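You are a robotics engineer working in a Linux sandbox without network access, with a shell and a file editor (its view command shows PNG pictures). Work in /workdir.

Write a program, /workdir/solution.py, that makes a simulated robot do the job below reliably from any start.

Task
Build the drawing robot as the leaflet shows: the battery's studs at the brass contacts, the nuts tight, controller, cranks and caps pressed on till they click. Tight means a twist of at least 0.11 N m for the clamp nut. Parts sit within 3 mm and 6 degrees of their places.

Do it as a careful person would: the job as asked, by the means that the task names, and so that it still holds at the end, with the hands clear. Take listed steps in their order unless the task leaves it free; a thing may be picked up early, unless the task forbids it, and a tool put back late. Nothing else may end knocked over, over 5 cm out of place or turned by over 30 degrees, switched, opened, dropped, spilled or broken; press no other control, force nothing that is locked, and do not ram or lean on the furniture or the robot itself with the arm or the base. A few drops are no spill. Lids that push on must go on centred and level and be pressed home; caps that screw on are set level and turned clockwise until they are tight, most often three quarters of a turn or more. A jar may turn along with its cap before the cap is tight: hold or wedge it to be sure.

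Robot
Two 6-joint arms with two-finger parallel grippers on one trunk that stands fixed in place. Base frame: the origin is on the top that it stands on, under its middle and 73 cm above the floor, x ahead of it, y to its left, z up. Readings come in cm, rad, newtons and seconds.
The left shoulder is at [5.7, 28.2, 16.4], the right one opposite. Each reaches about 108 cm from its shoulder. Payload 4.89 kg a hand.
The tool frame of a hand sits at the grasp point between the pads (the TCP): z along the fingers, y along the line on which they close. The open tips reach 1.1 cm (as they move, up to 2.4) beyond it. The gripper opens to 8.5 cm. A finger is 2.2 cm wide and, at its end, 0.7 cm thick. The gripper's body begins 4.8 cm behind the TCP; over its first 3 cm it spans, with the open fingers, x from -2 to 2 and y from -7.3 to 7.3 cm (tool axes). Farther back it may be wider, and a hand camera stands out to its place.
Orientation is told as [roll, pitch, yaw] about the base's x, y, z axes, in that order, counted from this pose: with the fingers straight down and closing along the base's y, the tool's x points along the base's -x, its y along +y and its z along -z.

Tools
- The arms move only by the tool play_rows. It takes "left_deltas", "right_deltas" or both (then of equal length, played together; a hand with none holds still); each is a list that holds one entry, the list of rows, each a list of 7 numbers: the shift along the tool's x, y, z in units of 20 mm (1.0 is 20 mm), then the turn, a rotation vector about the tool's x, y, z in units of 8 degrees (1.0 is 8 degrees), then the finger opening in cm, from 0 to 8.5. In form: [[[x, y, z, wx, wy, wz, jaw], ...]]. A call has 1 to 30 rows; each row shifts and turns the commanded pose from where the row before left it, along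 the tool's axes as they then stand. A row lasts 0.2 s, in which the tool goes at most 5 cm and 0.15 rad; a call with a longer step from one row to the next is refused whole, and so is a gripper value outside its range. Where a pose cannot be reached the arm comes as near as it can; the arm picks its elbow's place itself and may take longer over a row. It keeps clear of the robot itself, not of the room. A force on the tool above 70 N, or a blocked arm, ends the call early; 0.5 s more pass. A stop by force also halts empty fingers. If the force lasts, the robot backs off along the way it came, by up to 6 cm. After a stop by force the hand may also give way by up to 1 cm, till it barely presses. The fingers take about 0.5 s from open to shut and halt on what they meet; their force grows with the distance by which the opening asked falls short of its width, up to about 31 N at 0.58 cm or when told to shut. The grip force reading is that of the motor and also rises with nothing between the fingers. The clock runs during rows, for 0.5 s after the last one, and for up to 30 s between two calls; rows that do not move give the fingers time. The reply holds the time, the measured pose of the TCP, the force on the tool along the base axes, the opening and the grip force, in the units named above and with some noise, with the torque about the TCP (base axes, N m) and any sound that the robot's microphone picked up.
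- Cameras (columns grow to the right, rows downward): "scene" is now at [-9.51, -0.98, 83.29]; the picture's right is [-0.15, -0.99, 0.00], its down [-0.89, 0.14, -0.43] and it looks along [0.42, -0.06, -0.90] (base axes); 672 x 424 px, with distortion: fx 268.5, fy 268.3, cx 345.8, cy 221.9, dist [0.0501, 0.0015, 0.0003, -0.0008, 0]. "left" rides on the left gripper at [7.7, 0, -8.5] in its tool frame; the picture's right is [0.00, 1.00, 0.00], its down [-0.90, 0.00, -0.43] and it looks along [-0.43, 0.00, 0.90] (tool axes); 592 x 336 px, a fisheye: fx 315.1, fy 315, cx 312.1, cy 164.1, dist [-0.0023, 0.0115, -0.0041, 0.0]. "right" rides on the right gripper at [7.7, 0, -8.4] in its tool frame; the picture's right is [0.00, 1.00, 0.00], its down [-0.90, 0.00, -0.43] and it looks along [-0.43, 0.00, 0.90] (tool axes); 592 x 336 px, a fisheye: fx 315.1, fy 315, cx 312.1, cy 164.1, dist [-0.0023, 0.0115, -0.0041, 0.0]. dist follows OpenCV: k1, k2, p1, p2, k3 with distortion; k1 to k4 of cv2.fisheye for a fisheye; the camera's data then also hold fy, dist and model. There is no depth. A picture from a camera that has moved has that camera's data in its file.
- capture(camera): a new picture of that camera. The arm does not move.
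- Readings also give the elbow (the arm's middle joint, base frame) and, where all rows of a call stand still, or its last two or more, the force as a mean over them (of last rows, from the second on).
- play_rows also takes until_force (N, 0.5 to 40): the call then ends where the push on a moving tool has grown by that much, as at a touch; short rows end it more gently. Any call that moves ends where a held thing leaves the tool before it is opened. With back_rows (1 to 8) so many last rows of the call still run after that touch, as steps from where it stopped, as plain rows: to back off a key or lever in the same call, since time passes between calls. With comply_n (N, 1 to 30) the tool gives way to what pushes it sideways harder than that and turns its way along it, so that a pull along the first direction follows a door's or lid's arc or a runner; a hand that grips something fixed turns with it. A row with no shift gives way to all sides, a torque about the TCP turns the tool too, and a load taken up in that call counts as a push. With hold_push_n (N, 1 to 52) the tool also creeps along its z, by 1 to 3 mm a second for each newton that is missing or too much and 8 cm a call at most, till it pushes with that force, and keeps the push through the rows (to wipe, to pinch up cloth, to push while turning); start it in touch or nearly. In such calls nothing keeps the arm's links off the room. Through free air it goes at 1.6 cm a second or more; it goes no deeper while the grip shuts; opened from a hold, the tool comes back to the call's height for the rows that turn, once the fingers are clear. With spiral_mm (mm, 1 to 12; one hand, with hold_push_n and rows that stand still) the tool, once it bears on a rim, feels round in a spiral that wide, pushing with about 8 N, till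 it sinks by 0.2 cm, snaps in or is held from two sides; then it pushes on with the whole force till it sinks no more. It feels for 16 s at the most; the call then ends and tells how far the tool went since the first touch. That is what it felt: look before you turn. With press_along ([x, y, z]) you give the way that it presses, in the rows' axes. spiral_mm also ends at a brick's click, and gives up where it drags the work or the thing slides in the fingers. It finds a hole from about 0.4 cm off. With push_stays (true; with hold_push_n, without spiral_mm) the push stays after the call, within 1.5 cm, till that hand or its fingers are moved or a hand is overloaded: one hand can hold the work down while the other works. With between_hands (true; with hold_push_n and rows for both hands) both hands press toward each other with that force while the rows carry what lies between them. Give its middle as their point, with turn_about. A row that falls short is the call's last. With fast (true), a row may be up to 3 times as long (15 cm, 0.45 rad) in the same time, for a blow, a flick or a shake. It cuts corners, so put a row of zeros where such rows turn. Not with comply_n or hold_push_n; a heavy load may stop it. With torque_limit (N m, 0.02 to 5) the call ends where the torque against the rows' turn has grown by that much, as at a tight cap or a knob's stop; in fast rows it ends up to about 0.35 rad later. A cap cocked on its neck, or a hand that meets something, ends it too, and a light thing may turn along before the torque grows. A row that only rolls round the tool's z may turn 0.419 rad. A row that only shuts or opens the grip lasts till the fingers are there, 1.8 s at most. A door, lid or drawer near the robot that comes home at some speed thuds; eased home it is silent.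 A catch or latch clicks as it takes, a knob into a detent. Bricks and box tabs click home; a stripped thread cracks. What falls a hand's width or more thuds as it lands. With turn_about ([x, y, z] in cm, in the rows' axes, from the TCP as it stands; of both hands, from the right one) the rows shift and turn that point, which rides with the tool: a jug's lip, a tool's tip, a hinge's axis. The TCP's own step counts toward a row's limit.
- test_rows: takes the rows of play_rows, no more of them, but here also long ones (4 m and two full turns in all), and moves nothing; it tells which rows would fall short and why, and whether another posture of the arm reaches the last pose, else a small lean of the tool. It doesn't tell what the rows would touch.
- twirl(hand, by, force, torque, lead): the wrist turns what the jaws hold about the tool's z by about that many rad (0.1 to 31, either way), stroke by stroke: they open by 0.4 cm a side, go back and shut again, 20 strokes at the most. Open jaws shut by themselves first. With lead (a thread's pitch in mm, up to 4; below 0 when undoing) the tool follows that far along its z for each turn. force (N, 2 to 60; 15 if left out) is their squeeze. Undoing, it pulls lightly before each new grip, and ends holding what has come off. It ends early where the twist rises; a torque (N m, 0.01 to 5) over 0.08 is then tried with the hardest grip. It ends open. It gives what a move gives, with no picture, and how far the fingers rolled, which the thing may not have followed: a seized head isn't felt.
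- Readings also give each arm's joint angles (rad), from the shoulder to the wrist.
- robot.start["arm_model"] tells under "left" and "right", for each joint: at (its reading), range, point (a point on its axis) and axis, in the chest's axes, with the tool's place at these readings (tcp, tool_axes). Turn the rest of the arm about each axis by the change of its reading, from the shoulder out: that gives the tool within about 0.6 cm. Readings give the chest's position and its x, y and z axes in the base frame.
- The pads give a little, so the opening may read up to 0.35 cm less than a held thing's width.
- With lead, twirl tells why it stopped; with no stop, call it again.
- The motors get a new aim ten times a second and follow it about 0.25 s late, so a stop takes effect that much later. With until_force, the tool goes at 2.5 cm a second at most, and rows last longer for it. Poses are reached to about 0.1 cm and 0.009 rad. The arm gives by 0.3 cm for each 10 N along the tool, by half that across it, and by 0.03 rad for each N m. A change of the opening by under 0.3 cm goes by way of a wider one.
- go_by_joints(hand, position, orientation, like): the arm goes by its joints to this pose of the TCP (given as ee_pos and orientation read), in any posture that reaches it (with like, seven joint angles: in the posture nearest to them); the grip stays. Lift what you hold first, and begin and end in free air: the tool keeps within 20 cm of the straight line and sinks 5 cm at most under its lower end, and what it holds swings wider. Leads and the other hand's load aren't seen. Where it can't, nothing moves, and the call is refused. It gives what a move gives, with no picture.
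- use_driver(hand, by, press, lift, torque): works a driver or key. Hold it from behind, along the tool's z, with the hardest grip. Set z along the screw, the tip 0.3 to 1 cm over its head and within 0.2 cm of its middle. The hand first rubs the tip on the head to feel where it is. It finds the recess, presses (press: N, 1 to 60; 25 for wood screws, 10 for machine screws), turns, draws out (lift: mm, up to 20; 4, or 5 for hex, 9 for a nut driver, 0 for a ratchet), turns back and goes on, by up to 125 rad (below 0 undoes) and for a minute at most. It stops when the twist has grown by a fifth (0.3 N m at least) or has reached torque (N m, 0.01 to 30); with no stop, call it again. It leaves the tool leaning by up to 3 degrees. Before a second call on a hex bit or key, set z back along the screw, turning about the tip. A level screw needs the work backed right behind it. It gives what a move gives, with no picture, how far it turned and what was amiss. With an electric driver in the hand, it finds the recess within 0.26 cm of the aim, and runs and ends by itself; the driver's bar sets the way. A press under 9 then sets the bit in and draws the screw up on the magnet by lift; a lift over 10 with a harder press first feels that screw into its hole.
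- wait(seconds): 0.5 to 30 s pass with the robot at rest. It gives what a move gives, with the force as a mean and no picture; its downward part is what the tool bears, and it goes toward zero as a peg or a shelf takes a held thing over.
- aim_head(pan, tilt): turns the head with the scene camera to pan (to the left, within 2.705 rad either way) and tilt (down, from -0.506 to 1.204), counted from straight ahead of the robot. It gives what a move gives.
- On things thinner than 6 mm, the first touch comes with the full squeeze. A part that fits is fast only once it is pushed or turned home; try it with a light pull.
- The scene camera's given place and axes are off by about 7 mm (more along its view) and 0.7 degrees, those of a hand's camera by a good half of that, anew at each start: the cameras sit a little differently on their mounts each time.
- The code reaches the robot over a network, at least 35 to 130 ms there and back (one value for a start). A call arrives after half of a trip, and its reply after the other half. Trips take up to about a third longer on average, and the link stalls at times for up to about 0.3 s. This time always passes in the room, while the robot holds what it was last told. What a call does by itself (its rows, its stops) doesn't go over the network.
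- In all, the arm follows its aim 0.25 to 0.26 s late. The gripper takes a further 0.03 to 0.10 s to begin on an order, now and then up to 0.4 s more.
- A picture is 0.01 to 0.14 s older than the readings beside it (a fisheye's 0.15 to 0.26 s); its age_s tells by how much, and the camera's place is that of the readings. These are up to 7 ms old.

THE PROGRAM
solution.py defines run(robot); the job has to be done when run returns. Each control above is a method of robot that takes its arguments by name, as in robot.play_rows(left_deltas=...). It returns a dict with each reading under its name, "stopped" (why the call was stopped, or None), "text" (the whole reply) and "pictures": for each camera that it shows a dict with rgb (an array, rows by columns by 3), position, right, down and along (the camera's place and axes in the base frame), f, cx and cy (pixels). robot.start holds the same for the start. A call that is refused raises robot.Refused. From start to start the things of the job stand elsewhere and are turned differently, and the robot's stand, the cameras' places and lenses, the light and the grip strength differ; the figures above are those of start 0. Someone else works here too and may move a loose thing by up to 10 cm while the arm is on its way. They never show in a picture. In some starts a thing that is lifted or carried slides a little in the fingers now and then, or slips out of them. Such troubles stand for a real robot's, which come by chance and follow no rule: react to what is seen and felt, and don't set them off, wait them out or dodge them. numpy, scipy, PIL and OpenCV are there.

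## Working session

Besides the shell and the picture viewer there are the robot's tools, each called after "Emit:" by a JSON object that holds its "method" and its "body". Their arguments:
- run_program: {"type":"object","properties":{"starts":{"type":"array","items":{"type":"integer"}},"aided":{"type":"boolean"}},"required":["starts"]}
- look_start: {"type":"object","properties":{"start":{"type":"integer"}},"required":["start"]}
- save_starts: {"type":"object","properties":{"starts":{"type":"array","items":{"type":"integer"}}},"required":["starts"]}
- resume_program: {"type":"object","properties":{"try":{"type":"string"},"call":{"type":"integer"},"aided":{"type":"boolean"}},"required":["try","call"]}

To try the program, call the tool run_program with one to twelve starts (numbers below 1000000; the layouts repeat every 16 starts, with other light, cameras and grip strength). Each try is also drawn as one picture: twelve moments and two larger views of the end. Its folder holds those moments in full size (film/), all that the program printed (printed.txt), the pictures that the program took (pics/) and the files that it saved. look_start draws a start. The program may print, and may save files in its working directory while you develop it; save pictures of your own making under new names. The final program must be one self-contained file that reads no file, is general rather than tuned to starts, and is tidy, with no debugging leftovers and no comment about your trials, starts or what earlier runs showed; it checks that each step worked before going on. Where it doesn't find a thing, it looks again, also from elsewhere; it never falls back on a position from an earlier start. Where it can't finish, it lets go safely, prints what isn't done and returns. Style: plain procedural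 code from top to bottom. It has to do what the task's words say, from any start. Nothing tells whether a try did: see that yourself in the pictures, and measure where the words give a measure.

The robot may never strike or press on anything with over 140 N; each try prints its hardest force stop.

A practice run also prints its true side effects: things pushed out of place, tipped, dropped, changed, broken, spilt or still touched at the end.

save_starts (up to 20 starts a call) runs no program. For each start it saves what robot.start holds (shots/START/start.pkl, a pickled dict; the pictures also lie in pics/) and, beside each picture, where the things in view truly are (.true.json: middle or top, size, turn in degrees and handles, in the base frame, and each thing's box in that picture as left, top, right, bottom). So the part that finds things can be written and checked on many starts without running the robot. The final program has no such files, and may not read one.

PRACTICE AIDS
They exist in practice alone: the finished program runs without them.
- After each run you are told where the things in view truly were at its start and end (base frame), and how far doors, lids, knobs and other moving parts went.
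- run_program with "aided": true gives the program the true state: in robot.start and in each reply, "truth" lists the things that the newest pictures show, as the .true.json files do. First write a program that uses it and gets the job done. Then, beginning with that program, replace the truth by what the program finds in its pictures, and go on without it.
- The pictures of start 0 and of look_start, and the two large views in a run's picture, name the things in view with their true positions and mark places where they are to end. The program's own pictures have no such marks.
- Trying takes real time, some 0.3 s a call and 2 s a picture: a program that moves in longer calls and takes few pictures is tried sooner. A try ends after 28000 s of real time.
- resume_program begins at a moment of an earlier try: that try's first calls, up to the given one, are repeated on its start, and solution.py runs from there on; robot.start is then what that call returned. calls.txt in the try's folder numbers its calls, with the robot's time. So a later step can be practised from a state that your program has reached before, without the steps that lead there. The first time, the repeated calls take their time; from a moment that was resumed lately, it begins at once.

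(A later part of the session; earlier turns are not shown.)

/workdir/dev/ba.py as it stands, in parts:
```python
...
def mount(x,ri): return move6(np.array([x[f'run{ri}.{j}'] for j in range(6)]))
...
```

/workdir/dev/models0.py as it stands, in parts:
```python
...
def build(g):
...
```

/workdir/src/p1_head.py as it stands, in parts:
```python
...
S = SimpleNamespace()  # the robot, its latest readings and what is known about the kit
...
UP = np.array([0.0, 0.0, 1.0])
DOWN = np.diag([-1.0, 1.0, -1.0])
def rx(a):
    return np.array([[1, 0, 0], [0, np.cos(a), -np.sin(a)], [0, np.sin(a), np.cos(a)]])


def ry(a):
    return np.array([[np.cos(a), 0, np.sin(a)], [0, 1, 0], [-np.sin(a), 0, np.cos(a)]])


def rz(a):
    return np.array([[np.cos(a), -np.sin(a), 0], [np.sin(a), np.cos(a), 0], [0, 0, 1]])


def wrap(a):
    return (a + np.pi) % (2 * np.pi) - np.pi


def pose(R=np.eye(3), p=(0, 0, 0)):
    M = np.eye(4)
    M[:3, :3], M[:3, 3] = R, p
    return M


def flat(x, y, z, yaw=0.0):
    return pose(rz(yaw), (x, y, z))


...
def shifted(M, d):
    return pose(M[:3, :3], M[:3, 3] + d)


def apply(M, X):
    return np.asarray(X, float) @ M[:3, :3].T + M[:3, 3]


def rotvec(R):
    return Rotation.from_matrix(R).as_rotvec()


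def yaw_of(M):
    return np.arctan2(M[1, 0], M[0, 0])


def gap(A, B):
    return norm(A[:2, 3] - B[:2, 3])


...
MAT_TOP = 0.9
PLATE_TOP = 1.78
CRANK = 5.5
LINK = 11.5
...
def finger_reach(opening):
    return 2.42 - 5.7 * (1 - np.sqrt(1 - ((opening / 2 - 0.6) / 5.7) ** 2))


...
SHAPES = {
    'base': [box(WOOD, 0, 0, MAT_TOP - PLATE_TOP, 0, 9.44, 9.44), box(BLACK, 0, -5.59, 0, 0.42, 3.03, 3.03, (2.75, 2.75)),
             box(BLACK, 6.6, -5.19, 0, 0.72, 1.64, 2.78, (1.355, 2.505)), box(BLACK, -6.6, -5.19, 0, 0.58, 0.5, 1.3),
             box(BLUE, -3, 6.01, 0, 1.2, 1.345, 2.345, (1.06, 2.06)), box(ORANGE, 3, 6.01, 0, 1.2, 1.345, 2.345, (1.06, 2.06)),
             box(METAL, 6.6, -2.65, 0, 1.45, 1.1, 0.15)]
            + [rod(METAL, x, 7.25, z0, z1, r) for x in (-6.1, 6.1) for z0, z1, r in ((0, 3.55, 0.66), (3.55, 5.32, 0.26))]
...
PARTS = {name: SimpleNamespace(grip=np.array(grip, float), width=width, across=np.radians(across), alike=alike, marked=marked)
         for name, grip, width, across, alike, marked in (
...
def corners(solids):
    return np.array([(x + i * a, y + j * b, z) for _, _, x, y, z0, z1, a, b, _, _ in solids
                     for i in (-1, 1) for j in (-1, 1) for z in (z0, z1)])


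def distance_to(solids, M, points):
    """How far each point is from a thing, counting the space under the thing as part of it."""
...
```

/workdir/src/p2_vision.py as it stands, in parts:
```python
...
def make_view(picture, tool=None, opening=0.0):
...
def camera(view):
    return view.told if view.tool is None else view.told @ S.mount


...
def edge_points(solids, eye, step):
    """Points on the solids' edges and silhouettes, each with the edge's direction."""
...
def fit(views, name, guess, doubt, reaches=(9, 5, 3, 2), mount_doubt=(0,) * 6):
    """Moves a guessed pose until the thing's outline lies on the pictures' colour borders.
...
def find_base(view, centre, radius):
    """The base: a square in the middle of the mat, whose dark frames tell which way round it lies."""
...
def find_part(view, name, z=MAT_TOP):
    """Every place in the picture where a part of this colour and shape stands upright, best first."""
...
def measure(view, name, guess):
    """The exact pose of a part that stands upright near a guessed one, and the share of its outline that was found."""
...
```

```bash
cd /workdir/src; cat > p3_arm.py <<'E'
# ---------------------------------------------------------------- the arms

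JOINTS = [0, 1, 3, 4, 5, 6]  # the readings hold a seventh joint that does not move
FLANGE = np.array([[-1.0, 0, 0], [0, 0, 1], [0, 1, 0]])
FOLDED = np.array([0.02, -0.68, 2.42, 2.5, 2.7, 0.0])  # the idle arm, with its hand drawn back from the mat
CAMERA = pose(np.array([[0, 1, 0], [-0.9033, 0, -0.429], [-0.429, 0, 0.9033]]).T, (7.7, 0, -8.5))
CARRY = 8.0  # the lowest height at which anything travels over the kit


def mirror(hand):
    """The left arm is the mirror image of the right one."""
    return np.diag([1.0, -1.0 if hand == 'left' else 1.0, 1.0, 1.0])


def arm_at(hand, q):
    """The corners of the arm from its foot to its wrist, and the tool's pose."""
    turret = rz(q[0])
    upper = turret @ ry(q[1])
    fore = upper @ ry(q[2])
    wrist = fore @ ry(-q[3])
    R = wrist @ rx(-q[4]) @ ry(q[5]) @ FLANGE
    side = turret[:, 1]
    points = np.cumsum([S.foot, 13.8 * side, 42.5 * upper[:, 2], -13.1 * side, 39.2 * fore[:, 2], 12.7 * side, 10 * wrist[:, 0]], axis=0)
    return apply(mirror(hand), points), mirror(hand) @ pose(R, points[-1] + 24.2 * R[:, 2]) @ mirror(hand)


def joints_for(M):
    """The working arm's joint angles for a tool pose, elbow up; None where it is out of reach."""
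    M = mirror(S.hand) @ M @ mirror(S.hand)
    c = M[:3, 3] - 24.2 * M[:3, 2] - S.foot
    if norm(c[:2]) < 14:
        return None
    q0 = wrap(np.arctan2(c[1], c[0]) - np.arcsin(13.4 / norm(c[:2])))
    c, R = rz(-q0) @ c, rz(-q0) @ M[:3, :3] @ FLANGE.T
    q4, pitch = np.arccos(np.clip(R[1, 1], -1, 1)), np.arctan2(-R[0, 1], -R[2, 1])
    roll = (ry(pitch) @ rx(-q4)).T @ R
    w = c - 10 * ry(pitch)[:, 0]
    bend = (w[0] ** 2 + w[2] ** 2 - 42.5 ** 2 - 39.2 ** 2) / (2 * 42.5 * 39.2)
    if abs(bend) > 1:
        return None
    q2 = np.arccos(bend)
    q1 = wrap(np.arctan2(w[0], w[2]) - np.arctan2(39.2 * np.sin(q2), 42.5 + 39.2 * bend))
    middle = S.limits[3].mean()
    q = np.array([q0, q1, q2, middle + wrap(q1 + q2 - pitch - middle), q4, np.arctan2(roll[0, 2], roll[0, 0])])
    inside = (q > S.limits[:, 0] + 0.06).all() and (q < S.limits[:, 1] - 0.06).all()
    return q if inside and q2 > 0.25 and 0.4 < q4 < 2.7 else None


def arm_balls(hand, q):
    """Balls (x, y, z, radius) around an arm: 11 for its foot and upper arm first, 13 for its wrist and hand last."""
    (foot, shoulder, elbow, bend, wrist0, wrist1, wrist2), M = arm_at(hand, q)
    side, out, z = (shoulder - foot) / 13.8, (wrist2 - wrist1) / 10, M[:3, 2]
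    eye = apply(M, (7.7, 0, -9.5))
    runs = [(foot, shoulder + 2 * side, 6.2, 3), (shoulder, elbow, 5.2, 8), (elbow + 2 * side, bend, 6, 3), (bend, wrist0, 4.2, 9),
            (wrist0 - side, wrist1, 4.3, 3), (wrist1 - out, wrist2, 4.3, 3), (wrist2 - 2 * z, wrist2 + 15 * z, 4.3, 5),
            (eye, eye, 3, 1), (apply(M, (0, -5, -4)), apply(M, (0, 5, -4)), 2.5, 3), (M[:3, 3], M[:3, 3], 3, 1)]
    return np.vstack([np.c_[np.linspace(a, b, n), np.full(n, r)] for a, b, r, n in runs])


def apart(A, B):
    return (norm(A[:, None, :3] - B[:, :3], axis=2) - A[:, None, 3] - B[:, 3]).min()


def reachable(M):
    """Joint angles for a pose that keeps the arm off the robot and off the leaflet and shelf behind the mat, or None."""
    q = joints_for(M)
    if q is None:
        return None
    balls = arm_balls(S.hand, q)
    _, back, height = apply(inv(S.world['mat']), balls[:, :3]).T
    if (back + balls[:, 3] > np.minimum(16 + 0.5 * height, 38)).any():
        return None
    return q if apart(balls, S.rest_of_robot) > 2.5 and apart(balls[:11], balls[-13:]) > 1 else None


def hand_points(opening):
    """Points on the underside of the fingers, the gripper and its camera."""
    y, tip = opening / 2, finger_reach(opening)
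    section = [(1.1, y, tip), (1.1, y + 0.7, tip), (1.1, y + 1.0, tip - 1.5), (1.2, y + 1.4, tip - 3), (1.8, y + 2.6, tip - 4.6),
               (2, y / 2 + 5.2, -4.8), (2, 2, -4.8), (4, 3, -7.8)]
    return np.array([(i * x, j * y, z) for x, y, z in section for i in (-1, -0.5, 0, 0.5, 1) for j in (-1, 1)]
                    + [(x, y, -6) for x in (5.5, 7.7, 9.9) for y in (-2.4, 0, 2.4)])


def room(points, but=()):
    """The least distance from the points to the known things on the mat."""
    return min(distance_to(SHAPES[name], M, points).min() for name, M in S.world.items() if name not in but)


def moving_points(opening):
    """Points on the hand and on what it holds, in the tool's frame."""
    held = [apply(S.grip, edge_points(SHAPES[S.held], UP + 30, 1.0)[0])] if S.held else []
    return np.vstack([hand_points(opening)] + held)


# ---------------------------------------------------------------- moving

def reading(key, hand=None):
    return S.reply[f'{hand or S.hand}_{key}']


def tool(hand=None):
    return pose(Rotation.from_euler('xyz', reading('orientation', hand)).as_matrix() @ DOWN, reading('ee_pos', hand))


def joints(hand=None):
    return np.array(reading('joint angles', hand))[JOINTS]


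def rows_to(poses, hand=None):
    rows, now = [], tool(hand)
    for M in poses:
        step = inv(now) @ M
        rows.append([float(v) for v in (*step[:3, 3] / 2, *rotvec(step[:3, :3]) / np.radians(8), S.jaw if hand is None else 8.5)])
        now = M
    return rows


def play(poses, hand=None, **options):
    """Moves the tool through the poses. Returns whether the robot stopped on the way."""
    rows = rows_to(poses, hand)
    for first in range(0, len(rows), 30):
        S.reply = S.robot.play_rows(**{f'{hand or S.hand}_deltas': [rows[first:first + 30]]}, **options)
        S.heard += S.reply['text']
        if S.reply['stopped']:
            return True
    return False


def line(A, B, long_way=False, step=4.5):
    """Poses along a straight line, turning about the vertical the short way or the long way round."""
    D = B[:3, :3] @ A[:3, :3].T
    quat = Rotation.from_matrix(D).as_quat()
    twist = wrap(2 * np.arctan2(quat[2], quat[3]))
    swing, shift = rotvec(rz(-twist) @ D), B[:3, 3] - A[:3, 3]
    twist -= np.sign(twist) * 2 * np.pi * long_way
    n = int(max(norm(shift) / step, np.hypot(twist, norm(swing)) / 0.14)) + 1
    return [pose(rz(twist * t) @ Rotation.from_rotvec(swing * t).as_matrix() @ A[:3, :3], A[:3, 3] + shift * t)
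            for t in np.arange(1, n + 1) / n]


def shift(d, **options):
    return play(line(tool(), shifted(tool(), d)), **options)


def set_jaw(opening):
    S.jaw = float(np.clip(opening, 0, 8.5))
    play([tool()])


def raised(M, opening, height=CARRY):
    """The pose straight above M at which the hand and its load are at least this high."""
    return shifted(M, UP * max(0, height - apply(M, moving_points(opening))[:, 2].min()))


def route(goal, opening):
    """Poses that take the hand up, across and down to a goal in free air, as low as is safe; None where there is no way."""
    start, points = tool(), moving_points(opening)
    over_base = shifted(pose(start[:3, :3], S.world['base'][:3, 3]), 22 * UP)
    for height in np.arange(CARRY, CARRY + 13, 1.5):
        A, B = raised(start, opening, height), raised(goal, opening, height)
        up, down = (line(start, A) if A[2, 3] > start[2, 3] + 0.1 else []), (line(B, goal) if B[2, 3] > goal[2, 3] + 0.1 else [])
        for via, long_way in ((None, False), (None, True), (over_base, False), (over_base, True)):
            across = line(A, B, long_way) if via is None else line(A, via) + line(via, B, long_way)
            qs = [joints()] + [reachable(M) for M in up + across + down]
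            if any(q is None for q in qs[2:]) or np.abs(np.diff([q for q in qs if q is not None], axis=0)).max(initial=0) > 0.8:
                continue
            swept = [apply(M, points) for P, Q in zip([A] + across, across) for M in line(P, Q, step=1.0)]
            if room(np.vstack(swept), [S.held]) > 0.7:
                return up + across + down
    return None


def travel(goal, opening=None):
    """Goes to a pose in free air and lets the arm come to rest. Returns whether it got there."""
    S.jaw = S.jaw if opening is None else float(min(opening, 8.5))
    poses = route(goal, reading('opening') if opening is None else S.jaw)
    if poses is None:
        return False
    play(poses + [goal])
    off = inv(goal) @ tool()
    return norm(off[:3, 3]) < 0.8 and norm(rotvec(off[:3, :3])) < 0.05


def settle(goal, point, within):
    """Corrects the tool's pose until a point that rides with it is where the goal puts it."""
    for _ in range(7):
        off, turn = apply(goal, point) - apply(tool(), point), norm(rotvec(goal[:3, :3] @ tool()[:3, :3].T))
        if norm(off[:2]) < within and abs(off[2]) < 0.15 and turn < 0.009:
            break
        play(line(tool(), goal if turn > 0.007 else shifted(tool(), off)))
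    note('settle', _, off, turn)  #D


def lower(depth, force):
    """Goes straight down until the tool is pushed back with this force. Returns whether it was."""
    return play(line(tool(), shifted(tool(), -depth * UP), step=0.5), until_force=force)


def look():
    view = make_view(S.robot.capture(camera=S.hand)['pictures'][S.hand], tool(), max(0, reading('opening')))
    logview(view)  #D
    return view


def look_at(point, distance, slants=(90, 75, 60), bearings=range(0, 360, 30)):
    """Takes a picture of a point from the nearest side that the arm can reach; None where it reaches none."""
    options = []
    for slant in np.radians(slants):
        for bearing in np.radians(bearings):
            R = rz(bearing) @ ry(slant - np.pi / 2) @ DOWN @ rz(np.pi / 2)
            goal = pose(R, point - distance * R[:, 2]) @ inv(CAMERA)
            q = reachable(goal)
            if q is not None and raised(goal, 8.5)[2, 3] == goal[2, 3]:
                options.append((np.abs(q - joints()).max() - 4 * slant, goal))
    for _, goal in sorted(options, key=lambda o: o[0])[:4]:
        if travel(goal, 8.5):
            return look()
    return None


E
cat > p4_job.py <<'E'
# ---------------------------------------------------------------- getting to know the kit

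def set_base(M):
    S.world['base'], S.world['mat'] = M, shifted(M, (MAT_TOP - PLATE_TOP) * UP)


def locate_kit():
    """Finds the base in the head camera's picture, and looks about if it is not in it."""
    pan, tilt = S.reply['head pan, tilt']
    picture = S.reply['pictures']['scene']
    for d_pan, d_tilt in ((0, 0), (0, -0.12), (-0.2, 0), (0.2, 0)):
        if d_pan or d_tilt:
            S.robot.aim_head(pan=pan + d_pan, tilt=tilt + d_tilt)
            picture = S.robot.capture(camera='scene')['pictures']['scene']
        M = find_base(make_view(picture), (45, 0), 45)
        if M is not None:
            return set_base(M)
    raise RuntimeError('the base plate is not in sight')


def choose_arm():
    """The arm in front of the leaflet works; the other one folds its hand out of the way."""
    model = S.reply['arm_model']['right']
    S.foot, S.limits = np.add(model['point'][0], S.reply['chest position']), np.array(model['range'])[JOINTS]
    S.hand, idle = sorted(('left', 'right'), key=lambda hand: apply(inv(S.world['base']) @ mirror(hand), S.foot)[1])
    start = joints(idle)
    ends = [arm_at(idle, start + (FOLDED - start) * t)[1] for t in np.linspace(0, 1, 11)]
    play([M for A, B in zip(ends, ends[1:]) for M in line(A, B)], idle)
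    head_post = np.c_[np.linspace((0, 0, 0), (-8, 0, 80), 17), np.full(17, 3.5)]
    S.rest_of_robot = np.vstack([arm_balls(idle, joints(idle)), head_post])


def calibrate():
    """Looks at the base from all round to learn its exact pose and how the camera sits on the hand."""
    views, centre = [], S.world['base'][:3, 3]
    outward = np.degrees(np.arctan2(*(centre - apply(mirror(S.hand), S.foot))[1::-1]))
    sweep = np.array([-135, -70, 0, 70, 135]) * (1 if S.hand == 'left' else -1) * (1 if joints()[5] > 0 else -1)
    for bearing in outward + sweep:
        view = look_at(centre, 21, (70,), (bearing,)) or look_at(centre, 23, (70,), (bearing - 25, bearing + 25))
        if view is None:
            continue
        guess = S.world['base'] if views else find_base(view, centre[:2], 4)
        if guess is None:
            continue
        views.append(view)
        for _ in range(2):
            guess, share = fit(views, 'base', guess, (1, 1, 0, 0, 0, 0.05), (14, 8, 5, 3, 2), (0.4,) * 3 + (0.01,) * 3)
            set_base(guess)
        note('calib', share, guess[:2, 3], yaw_of(guess), S.mount[:3, 3], rotvec(S.mount[:3, :3]))  #D
    if len(views) < 3 or share < 0.6:
        raise RuntimeError('the base plate could not be measured')


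def spot_parts(views, names):
    """Enters the best match for each of these parts into the world, the large parts first."""
    for name in sorted(names, key=lambda name: -np.ptp(corners(SHAPES[name]), axis=0).max()):
        found = [f for view in views for f in find_part(view, name) if f[0] > 1.2]
        if found:
            enter(name, max(found, key=lambda f: f[0])[1])
            note('spot', name, [round(float(f[0]), 2) for f in found], in_kit(S.world[name]))  #D


def enter(name, M):
    S.world[name] = M
    if name == 'pen':
        S.world['pen stand'] = M


def survey(names, first=()):
    """Looks over the mat, spot by spot, until these parts are found."""
    near_side = np.sign(apply(inv(S.world['mat']), tool()[:3, 3])[0])
    spots = [(24, -1), (-24, -1), (-28, 7), (-28, -8), (-14, 0), (14, 0), (28, -8), (28, 7), (0, -10)]
    for point in list(first) + [apply(S.world['mat'], (x * near_side, y, 0)) for x, y in spots]:
        missing = [name for name in names if name not in S.world]
        if not missing:
            return
        view = look_at(point, 33) or look_at(point, 26)
        if view is not None:
            spot_parts([view], missing)


# ---------------------------------------------------------------- picking up

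def lifted(M, name, G):
    """The tool's pose above M at which a part that was gripped at pose G clears the kit."""
    return shifted(M, UP * max(0, CARRY - G[2, 3]))


def grasps(name, P):
    """Ways to grip a part at pose P, best first: (cost, tool pose, whether the part must be set down and gripped anew)."""
    part, options = PARTS[name], []
    opening = min(part.width + 1.6, 8.5)
    leans = [(0, 0)] + [(s * a, 0) for a in (7, 12, 18, 25, 33) for s in (-1, 1)] + [(0, s * a) for a in (6, 9, 13, 20) for s in (-1, 1)]
    for yaw in yaw_of(P) + (part.across if part.alike else np.radians(np.arange(0, 360, 15))):
        for pitch, roll in np.radians(leans):
            R = rz(yaw) @ DOWN @ ry(pitch) @ rx(roll)
            low = UP * (1.1 * abs(np.sin(pitch)) + (opening / 2 + 0.7) * abs(np.sin(roll)) * 0.8)
            M = pose(R, apply(P, part.grip) + low - R[:, 2] * finger_reach(part.width))
            low_q, high_q = reachable(M), reachable(lifted(M, name, P))
            if low_q is None or high_q is None:
                continue
            space = room(apply(M, hand_points(opening)), [name, 'mat'])
            if space < 0.15 or apply(M, hand_points(opening))[20:, 2].min() < MAT_TOP + 0.3:
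                continue
            again = bool(roll) or (pitch and 'nut' in name) or not placings(name, inv(M) @ P)
            cost = 8 * abs(pitch) + 8 * abs(roll) + 5 * bool(again) + 0.2 * np.abs(high_q - joints()).max() + 2 * max(0, 1.5 - space)
            options.append((cost + 3 * max(0, 0.45 - high_q[2]), M, again))
    return sorted(options, key=lambda o: o[0])


def can_go(poses):
    """Asks the robot whether it could follow these poses."""
    reply = S.robot.test_rows(**{f'{S.hand}_deltas': [rows_to(poses)]})
    note('test', {k: v for k, v in reply.items() if k not in ('pictures', 'truth')})  #D
    return True


def pick(name):
    """Takes a part from where it lies. Returns whether it must be set down and gripped anew before it is fitted."""
    part, fresh = PARTS[name], False
    opening = min(part.width + 1.6, 8.5)
    for _ in range(6):
        if name not in S.world:
            raise RuntimeError(f'the {name} was not found')
        known = S.world[name]
        options = grasps(name, known)
        if not options:
            raise RuntimeError(f'the {name} lies where the hand cannot grip it')
        for cost, M, again in options[:5]:
            if travel(lifted(M, name, known), min(opening + 1, 8.5)):
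                break
        else:
            raise RuntimeError(f'no way to the {name}')
        note('grasp', name, cost, again, 'lean', np.degrees(np.arccos(-M[2, 2])), 'cam dir', np.degrees(yaw_of(inv(S.world['base']) @ M)), joints())  #D
        view = look()
        P, share = measure(view, name, known)
        note('measured', share, in_kit(P), getattr(S, 'dbg', None) if part.marked else '')  #D
        if share < 0.5 or gap(P, known) > 0.6 or abs(wrap(yaw_of(P) - yaw_of(known))) > 0.1:
            del S.world[name]
            spot_parts([view], [name])
            survey([name], [known[:3, 3]])
            continue
        enter(name, P)
        M = P @ inv(known) @ M
        S.jaw = opening
        can_go([M])
        play(line(tool(), shifted(M, UP * (tool()[2, 3] - M[2, 3]))))
        if lower(tool()[2, 3] - M[2, 3] - 0.1, 5):
            note('blocked', tool()[2, 3] - M[2, 3], S.reply['stopped'])  #D
            continue
        settle(M, (0, 0, 2), 0.1)
        set_jaw(0)
        note('closed', reading('opening'), reading('grip_force'), reading('contact_force'))  #D
        if -0.45 < reading('opening') - part.width < 0.25:
            S.held, S.grip = name, squared(name, inv(tool()) @ P)
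            measure_grip(look())  #D
            return again
        set_jaw(opening)
    raise RuntimeError(f'the {name} could not be gripped')


def squared(name, G):
    """A part's pose in the tool's frame after the pads have centred it and turned it to lie flat on them."""
    part = PARTS[name]
    point, R = apply(G, part.grip), G[:3, :3]
    if part.alike:
        k = np.abs(R[1, :2]).argmax()
        R = R @ rz(np.arctan(R[1, 1] / R[1, 0]) if k == 0 else -np.arctan(R[1, 0] / R[1, 1]))
    return pose(R, point * [1, 0, 1] - R @ part.grip)


def measure_grip(view):
    """Measures how the part sits between the fingers. Returns how far that is from where it sat before."""
    name = S.held
    S.world.pop(name, None)
    P = view.tool @ S.grip
    M, share = fit([view], name, P, (0.3, 0.3, 0.01, 0.002, 0.002, 0.02 * (PARTS[name].alike > 0)))
    F, share2 = fit([view], name, P, (0.3, 0.3, 0.3, 0.05, 0.05, 0.02 * (PARTS[name].alike > 0)))  #D
    d, f = inv(P) @ M, inv(P) @ F  #D
    note('grip', name, '%.2f' % share, S.grip[:3, :3] @ d[:3, 3], rotvec(d[:3, :3]), 'free %.2f' % share2, S.grip[:3, :3] @ f[:3, 3], S.grip[:3, :3] @ rotvec(f[:3, :3]))  #D
    if share > 0.4:
        S.grip = inv(view.tool) @ M
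    return share


# ---------------------------------------------------------------- where each part belongs

def pin(colour):
    return apply(S.world[f'{colour} crank'], (CRANK, 0, 1.0))


def place_of(name):
    """The pose in which a part is fitted, and how high above it the part can first touch something."""
    base, colour = S.world['base'], name.split()[0]
    side = 1 if colour in ('orange', 'second') else -1
    if name in ('tile', 'battery', 'controller', 'bar'):
        x, y, z, lead = {'tile': (0, -5.59, 0, 0.45), 'battery': (6.6, -5.19, 0, 1.45),
                         'controller': (-6.6, -5.19, 0, 0.6), 'bar': (0, 7.25, 3.6, 1.75)}[name]
        return base @ flat(x, y, z), lead
    if 'servo' in name:
        return base @ flat(3 * side, 6.01, 0), 1.2
    if 'nut' in name:
        return base @ flat(6.1 * side, 7.25, 4.6), 0.75
    if 'crank' in name:
        return S.world[f'{colour} servo'] @ flat(0, -1, 4.0, np.radians(-90 + 65 * side)), 0.85
    if name == 'spacer':
        return flat(*pin('orange')), 2.9
    if name == 'carriage':
        a, b = pin('blue'), pin('orange')
        half = (b - a)[:2] / 2
        middle = a[:2] + half + np.array([half[1], -half[0]]) * np.sqrt(LINK ** 2 / (half @ half) - 1)
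        return flat(*middle, S.world['tile'][2, 3] + 1.2), 0.1
    if 'link' in name:
        eye = pin(colour) + UP * (colour == 'orange')
        way = (S.world['carriage'][:3, 3] - eye)[:2]
        return flat(*(eye[:2] + way * (1 - LINK / norm(way)) / 2), eye[2], np.arctan2(way[1], way[0])), 2.1
    if name == 'pen':
        return flat(*S.world['carriage'][:3, 3]), 5.9
    return flat(*(pin(colour) + UP * (2 if colour == 'orange' else 1))), 0.9


def placings(name, G):
    """Tool poses that put a part, gripped at pose G, in its place, best first."""
    part, (goal, lead), options = PARTS[name], place_of(name), []
    turns = np.arange(part.alike) * 2 * np.pi / max(part.alike, 1) if part.alike else np.radians(np.arange(0, 360, 15))
    for turn in turns:
        M = goal @ flat(0, 0, 0, turn) @ inv(G)
        q = reachable(M)
        if q is None or reachable(shifted(M, UP * (lead + 7))) is None or abs(q[5]) > 2.85:
            continue
        space = room(apply(M, hand_points(part.width + 0.6)), [name])
        if space > 0.03:
            cost = 2 * abs(wrap(turn)) if part.alike else 0.3 * np.abs(q - joints()).max()
            options.append((cost + 3 * max(0, 1 - space), turn))
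    return [turn for _, turn in sorted(options)]


# ---------------------------------------------------------------- fitting

def held_pose():
    return tool() @ S.grip


def let_go():
    S.world[S.held], name = held_pose(), S.held
    S.held = None
    set_jaw(PARTS[name].width + 0.6)
    play(line(tool(), raised(shifted(tool(), 3 * UP), S.jaw)))
    return name


def bring_over(name):
    """Carries the held part over its place and lines it up just above the first touch."""
    turns = placings(name, S.grip)
    if not turns:
        raise RuntimeError(f'the {name} cannot be brought to its place')
    goal, lead = place_of(name)
    M = goal @ flat(0, 0, 0, turns[0]) @ inv(S.grip)
    if not travel(raised(shifted(M, UP * (lead + 1.2)), PARTS[name].width)):
        raise RuntimeError(f'no way to the place of the {name}')
    view = look()
    measure_grip(view)
    S.world[name] = held_pose()
    B, share = fit([view], 'base', S.world['base'], (0.1, 0.1, 0, 0, 0, 0.005), (4, 3, 2))
    note('base', '%.2f' % share, in_kit(B))  #D
    del S.world[name]
    goal, lead = place_of(name)
    M = shifted(goal @ flat(0, 0, 0, turns[0]) @ inv(S.grip), UP * (lead + 0.3))
    play(line(tool(), shifted(M, UP * (tool()[2, 3] - M[2, 3]))))
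    lower(tool()[2, 3] - M[2, 3], 4)
    settle(M, S.grip[:3, 3], 0.045)
    return goal, lead


def mount_part(name):
    again = pick(name)
    if again:
        note('AGAIN')  #D
    goal, lead = bring_over(name)
    checkpoint(name + ' over')  #D
    experiment(name, goal, lead)  #D
    let_go()
    S.jaw = 5
    play([tool()] * 2)
    view = look()
    guess = pose(flat(0, 0, 0, yaw_of(S.world[name]))[:3, :3], S.world[name][:3, 3])
    M, share = fit([view], name, guess, (0.3, 0.3, 0, 0, 0, 0.05 * (PARTS[name].alike > 0)))
    S.world[name] = M
    note('placed', name, '%.2f' % share, in_kit(M), 'goal', in_kit(goal))  #D


def run(robot):
    S.robot, S.reply, S.mount, S.world, S.done = robot, robot.start, np.eye(4), {}, []
    S.hand, S.held, S.jaw, S.heard = None, None, 8.5, ''
    resumed = dev_begin()  #D
    try:
        if not resumed:  #D
            locate_kit()
            choose_arm()
            calibrate()
            survey(PARTS)
        for name in PARTS:
            if name in S.done: continue  #D
            checkpoint(name)  #D
            mount_part(name)
            S.done.append(name)
            if name == STOP_AFTER: break  #D
    except (RuntimeError, robot.Refused) as trouble:
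        print('Stopped:', trouble)
E
cat > p5_dev.py <<'E'


# ---- DEV
import pickle, base64
np.set_printoptions(precision=3, suppress=True, linewidth=200)
D = SimpleNamespace(calls=0, views=[], truth=None, log=open('log.txt', 'w'))
def note(*a):
    a = [round(float(x), 3) if isinstance(x, (float, np.floating)) else x for x in a]
    print('%d %.0fs' % (D.calls, S.reply['time_s']), *a, file=D.log, flush=True)
def in_kit(M):
    K = inv(S.world['base']) @ M
    return np.r_[K[:3, 3], np.degrees(yaw_of(K))].round(2)
def state():
    return {k: v for k, v in vars(S).items() if k not in ('robot', 'reply', 'heard')}
def logview(view):
    D.views.append(dict(call=D.calls, tool=view.tool, opening=view.opening, state=pickle.dumps(state()), truth=D.truth, time=S.reply['time_s']))
    pickle.dump(D.views, open('views.pkl', 'wb'))
def checkpoint(tag):
    note('== CHECKPOINT', tag)
    pickle.dump(state(), open('cp_%d.pkl' % D.calls, 'wb'))
PLAIN = ('time_s', 'left', 'right', 'chest', 'head')
class Counting:
    def __init__(self, robot): self.r = robot; self.Refused = robot.Refused; self.start = robot.start
    def __getattr__(self, k):
        f = getattr(self.r, k)
        def call(**kw):
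            r = f(**kw); D.calls += 1
            if r.get('truth'): D.truth = r['truth']
            extra = [l for l in r['text'].split('\n') if l and not l.startswith(PLAIN) and 'changed by as much' not in l]
            if extra and k not in ('capture', 'test_rows'): note('   TEXT', k, ' | '.join(extra)[:400])
            return r
        return call
def dev_begin():
    S.robot = Counting(S.robot)
    if RESUME is None: return False
    D.calls = RESUME[0]
    vars(S).update(pickle.loads(base64.b64decode(RESUME[1])))
    return True
E
cat > exp1.py <<'E'
def status(tag, goal):
    d = inv(goal) @ held_pose()
    note('  ', tag, 'off', d[:3, 3].round(2), 'F', reading('contact_force'), 'T', reading('wrist_torque'), 'jaw', reading('opening'))
def experiment(name, goal, lead):
    status('over', goal)
    lower(lead + 0.8, 4); status('touch', goal)
    limit = 30 if name == 'controller' or 'crank' in name or 'cap' in name else 8
    if 'nut' in name:
        shift(-0.12 * UP); status('lean', goal)
        for k in range(4):
            S.reply = S.robot.twirl(hand=S.hand, by=9.0, force=15, torque=0.16, lead=1.0); status('twirl', goal)
            if S.reply['stopped'] or 'rose' in S.reply['text'] or 'tight' in S.reply['text']: break
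        return
    for k in range(14):
        shift(-0.15 * UP); status('push', goal)
        if reading('contact_force')[2] > limit: break
    measure_grip(look())
    shift(UP * 0.03 * max(0, reading('contact_force')[2])); status('eased', goal)
E
cat > build.py <<'E'
import sys,base64,glob,re
# usage: build.py [final] [exp=exp1.py] [stop=name] [resume=runs/xxx:call]
a=dict(x.split('=',1) if '=' in x else (x,1) for x in sys.argv[1:])
s=''.join(open('/workdir/src/'+f).read() for f in ('p1_head.py','p2_vision.py','p3_arm.py','p4_job.py'))
if 'final' in a:
    s=''.join(l for l in s.splitlines(True) if not l.rstrip().endswith('#D'))
else:
    s+=open('/workdir/src/p5_dev.py').read()+'STOP_AFTER=%r\n'%a.get('stop')
    if 'resume' in a:
        d,c=a['resume'].split(':'); s+='RESUME=(%s,%r)\n'%(c,base64.b64encode(open(f'/workdir/runs/{d}/cp_{c}.pkl','rb').read()))
    else: s+='RESUME=None\n'
    if 'exp' in a: s+=open('/workdir/src/'+a['exp']).read()
open('/workdir/solution.py','w').write(s); compile(s,'s','exec'); print(len(s.splitlines()),'lines')
E
python3 build.py exp=exp1.py
```

```text
1103 lines
```

```bash
cd /workdir; ls; ls src runs 2>/dev/null; wc -l src/*.py; cat src/build.py
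```

```text
dev
pics
runs
shots
solution.py
src
start0
runs:
002_start1
004_start3
005_start3
006_start0
006_start1
006_start3
007_start0
007_start1
007_start3
008_start1
009_start1
010_start0
010_start1

src:
build.py
exp1.py
p1_head.py
p2_vision.py
p3_arm.py
p4_job.py
p5_dev.py
   13 src/build.py
   18 src/exp1.py
  186 src/p1_head.py
  329 src/p2_vision.py
  221 src/p3_arm.py
  309 src/p4_job.py
   38 src/p5_dev.py
 1114 total
import sys,base64,glob,re
# usage: build.py [final] [exp=exp1.py] [stop=name] [resume=runs/xxx:call]
a=dict(x.split('=',1) if '=' in x else (x,1) for x in sys.argv[1:])
s=''.join(open('/workdir/src/'+f).read() for f in ('p1_head.py','p2_vision.py','p3_arm.py','p4_job.py'))
if 'final' in a:
    s=''.join(l for l in s.splitlines(True) if not l.rstrip().endswith('#D'))
else:
    s+=open('/workdir/src/p5_dev.py').read()+'STOP_AFTER=%r\n'%a.get('stop')
    if 'resume' in a:
        d,c=a['resume'].split(':'); s+='RESUME=(%s,%r)\n'%(c,base64.b64encode(open(f'/workdir/runs/{d}/cp_{c}.pkl','rb').read()))
    else: s+='RESUME=None\n'
    if 'exp' in a: s+=open('/workdir/src/'+a['exp']).read()
open('/workdir/solution.py','w').write(s); compile(s,'s','exec'); print(len(s.splitlines()),'lines')
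```

```bash
cd /workdir/src; cat p1_head.py
```

```text
"""Builds the drawing robot from its kit with one arm, guided by the hand camera and by touch.

Lengths are in cm and poses are 4x4 matrices in the robot's base frame. A step that cannot be
finished raises RuntimeError, which run() turns into a safe stop and a report.
"""
from types import SimpleNamespace

import cv2
import numpy as np
from numpy.linalg import inv, norm
from scipy.spatial.transform import Rotation

S = SimpleNamespace()  # the robot, its latest readings and what is known about the kit


# ---------------------------------------------------------------- geometry

UP = np.array([0.0, 0.0, 1.0])
DOWN = np.diag([-1.0, 1.0, -1.0])


def rx(a):
    return np.array([[1, 0, 0], [0, np.cos(a), -np.sin(a)], [0, np.sin(a), np.cos(a)]])


def ry(a):
    return np.array([[np.cos(a), 0, np.sin(a)], [0, 1, 0], [-np.sin(a), 0, np.cos(a)]])


def rz(a):
    return np.array([[np.cos(a), -np.sin(a), 0], [np.sin(a), np.cos(a), 0], [0, 0, 1]])


def wrap(a):
    return (a + np.pi) % (2 * np.pi) - np.pi


def pose(R=np.eye(3), p=(0, 0, 0)):
    M = np.eye(4)
    M[:3, :3], M[:3, 3] = R, p
    return M


def flat(x, y, z, yaw=0.0):
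    return pose(rz(yaw), (x, y, z))


def small_move(v):
    return pose(Rotation.from_rotvec(v[3:]).as_matrix(), v[:3])


def shifted(M, d):
    return pose(M[:3, :3], M[:3, 3] + d)


def apply(M, X):
    return np.asarray(X, float) @ M[:3, :3].T + M[:3, 3]


def rotvec(R):
    return Rotation.from_matrix(R).as_rotvec()


def yaw_of(M):
    return np.arctan2(M[1, 0], M[0, 0])


def gap(A, B):
    return norm(A[:2, 3] - B[:2, 3])


# ---------------------------------------------------------------- the kit's shapes

# OTHER is any colour not named here. Borders with METAL or FINGER are too unsteady to measure by.
OTHER, MAT, WOOD, BLACK, BLUE, ORANGE, RED, YELLOW, PURPLE, GREEN, WHITE, METAL, FINGER, BRIGHT = range(14)
HUES = {  # hue, its tolerance, least and most saturation
    MAT: (140, 30, 0.12, 0.45), WOOD: (44, 22, 0.12, 0.52), BLUE: (220, 22, 0.42, 2), ORANGE: (30, 15, 0.56, 2),
    RED: (1, 14, 0.45, 2), YELLOW: (58, 13, 0.42, 2), PURPLE: (272, 26, 0.28, 2), GREEN: (132, 22, 0.47, 2),
}
MAT_RGB = np.array([0.425, 0.55, 0.467])
MAT_HALF = np.array([38.0, 15.0])
MAT_TOP = 0.9
PLATE_TOP = 1.78
CRANK = 5.5
LINK = 11.5


def box(colour, x, y, z0, z1, a, b, hole=(0, 0)):
    return [colour, 0, x, y, z0, z1, a, b, *hole]


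def rod(colour, x, y, z0, z1, r, hole=0):
    return [colour, 1, x, y, z0, z1, r, r, hole, hole]


def servo_shape(c):
    return [box(c, 0, 0, 0.6, 3.56, 0.96, 1.97), box(BLACK, 0, 0, 0, 0.6, 0.96, 1.97),
            box(c, 0, 0, 2.76, 2.93, 0.94, 2.64), rod(c, 0, -1, 3.56, 3.95, 0.85),
            box(METAL, 0, 0, 0.7, 2.3, 0.97, 1.4), rod(METAL, 0, -1, 3.95, 4.8, 0.33)]


def crank_shape(c, pin):
    return [box(c, 0, 0, 0, 1, 0.85, 0.85), box(c, CRANK / 2, 0, 0.05, 0.94, CRANK / 2, 0.675),
            rod(c, CRANK, 0, 0.05, 0.94, 0.88), rod(METAL, CRANK, 0, 0.94, pin, 0.26)]


def link_shape(c):
    return [rod(c, 0, 0, 0, 0.99, 0.9, 0.32), rod(c, LINK, 0, 0, 0.99, 1.35, 0.85),
            box(c, 5.5, 0, 0.06, 0.88, 4.9, 0.585)]


def finger_reach(opening):
    return 2.42 - 5.7 * (1 - np.sqrt(1 - ((opening / 2 - 0.6) / 5.7) ** 2))


def gripper_shape(opening):
    y, tip = opening / 2, finger_reach(opening)
    return ([box(FINGER, 0, s * (y + 0.45), tip - 4.2, tip + 0.1, 1.25, 0.55) for s in (-1, 1)]
            + [box(FINGER, 0, s * (y + 1.1), -8, tip - 2.6, 1.4, 1.15) for s in (-1, 1)]
            + [box(FINGER, 0, s * (y / 2 + 3), -8, tip - 4.6, 2, 2.4) for s in (-1, 1)]
            + [box(FINGER, 0, 0, -8, -4.6, 2.2, 4)])


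# Each thing is a list of solids; the first one has its main colour. The base's origin is on top of its plate.
SHAPES = {
    'base': [box(WOOD, 0, 0, MAT_TOP - PLATE_TOP, 0, 9.44, 9.44), box(BLACK, 0, -5.59, 0, 0.42, 3.03, 3.03, (2.75, 2.75)),
             box(BLACK, 6.6, -5.19, 0, 0.72, 1.64, 2.78, (1.355, 2.505)), box(BLACK, -6.6, -5.19, 0, 0.58, 0.5, 1.3),
             box(BLUE, -3, 6.01, 0, 1.2, 1.345, 2.345, (1.06, 2.06)), box(ORANGE, 3, 6.01, 0, 1.2, 1.345, 2.345, (1.06, 2.06)),
             box(METAL, 6.6, -2.65, 0, 1.45, 1.1, 0.15)]
            + [rod(METAL, x, 7.25, z0, z1, r) for x in (-6.1, 6.1) for z0, z1, r in ((0, 3.55, 0.66), (3.55, 5.32, 0.26))]
            + [box(METAL, x, y, -0.88, -0.05, 1.4, 1.4) for x in (-9, 9) for y in (-9, 9)],
    'mat': [box(MAT, 0, 0, -MAT_TOP, 0, *MAT_HALF)],
    'tile': [box(WHITE, 0, 0, 0, 1.18, 2.65, 2.65)],
    'battery': [box(GREEN, 0, -0.17, 0, 1.6, 1.25, 2.2), box(METAL, 0, 2.23, 0.45, 1.25, 1.0, 0.2)],
    'controller': [box(PURPLE, 0, 0, 1.1, 1.17, 1.3, 2.3), box(BLACK, 0, 0, 0, 1.1, 1.3, 2.3),
                   box(METAL, 0, 0.4, 1.17, 1.4, 0.6, 0.6), box(METAL, 0, -1.8, 1.17, 1.7, 0.55, 0.45)],
    'orange servo': servo_shape(ORANGE), 'blue servo': servo_shape(BLUE),
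    'bar': [box(BLACK, 0, 0, 0, 0.99, 7.1, 0.885)],
    'first nut': [rod(RED, 0, 0, 0, 1.37, 1.13)], 'second nut': [rod(RED, 0, 0, 0, 1.37, 1.13)],
    'orange crank': crank_shape(ORANGE, 3.9), 'blue crank': crank_shape(BLUE, 2.9),
    'spacer': [rod(YELLOW, 0, 0, 0, 1, 0.9, 0.32)],
    'carriage': [rod(WHITE, 0, 0, 0, 0.42, 1.69, 0.53), rod(WHITE, 0, 0, 0.42, 3.8, 1.25, 0.53),
                 rod(WHITE, 0, 0, 3.8, 5.85, 0.8, 0.53)],
    'blue link': link_shape(BLUE), 'orange link': link_shape(ORANGE),
    'pen': [rod(PURPLE, 0, 0, 1, 8.6, 0.5), rod(OTHER, 0, 0, 8.6, 9.4, 0.5), rod(METAL, 0, 0, 0, 1, 0.4)],
    'pen stand': [rod(OTHER, 0, 0, 0, 3, 1.3, 0.55)],
    'orange cap': [rod(ORANGE, 0, 0, 0, 1.11, 0.795)], 'blue cap': [rod(BLUE, 0, 0, 0, 1.11, 0.795)],
}

# grip: the point between the finger tips; across: the turns of the tool that close it on flat sides (none for a
# round part); alike: how many turns leave the part the same; marked: where its last solid, which tells its ends apart, sits.
PARTS = {name: SimpleNamespace(grip=np.array(grip, float), width=width, across=np.radians(across), alike=alike, marked=marked)
         for name, grip, width, across, alike, marked in (
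             ('tile', (0, 0, 0.55), 5.4, (0, 90, 180, 270), 4, None),
             ('battery', (0, -0.17, 0.8), 2.6, (90, 270), 1, 'side'),
             ('controller', (0, 0, 0.2), 2.6, (90, 270), 1, 'top'),
             ('orange servo', (0, -0.3, 1.9), 2.0, (90, 270), 1, 'top'),
             ('blue servo', (0, -0.3, 1.9), 2.0, (90, 270), 1, 'top'),
             ('bar', (0, 0, 0.15), 1.8, (0, 180), 2, None),
             ('first nut', (0, 0, 0.35), 2.3, (), 0, None),
             ('second nut', (0, 0, 0.35), 2.3, (), 0, None),
             ('orange crank', (2.15, 0, 0.15), 1.4, (0, 180), 1, 'side'),
             ('blue crank', (2.15, 0, 0.15), 1.4, (0, 180), 1, 'side'),
             ('spacer', (0, 0, 0.2), 1.8, (), 0, None),
             ('carriage', (0, 0, 1.8), 2.5, (), 0, None),
             ('blue link', (6.2, 0, 0.12), 1.2, (0, 180), 1, None),
             ('orange link', (6.2, 0, 0.12), 1.2, (0, 180), 1, None),
             ('pen', (0, 0, 6.4), 1.0, (), 0, None),
             ('orange cap', (0, 0, 0.25), 1.6, (), 0, None),
             ('blue cap', (0, 0, 0.25), 1.6, (), 0, None))}


def corners(solids):
    return np.array([(x + i * a, y + j * b, z) for _, _, x, y, z0, z1, a, b, _, _ in solids
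                     for i in (-1, 1) for j in (-1, 1) for z in (z0, z1)])


def distance_to(solids, M, points):
    """How far each point is from a thing, counting the space under the thing as part of it."""
    X, s = apply(inv(M), points)[:, None], np.array(solids, float)
    out = np.abs(X[..., :2] - s[:, 2:4])
    aside = np.where(s[:, 1] > 0, norm(out, axis=2) - s[:, 6], norm(np.maximum(out - s[:, 6:8], 0), axis=2))
    above = X[..., 2] - s[:, 5]
    return np.where(aside > 0, np.hypot(aside, np.maximum(above, 0)), above).min(1)
```

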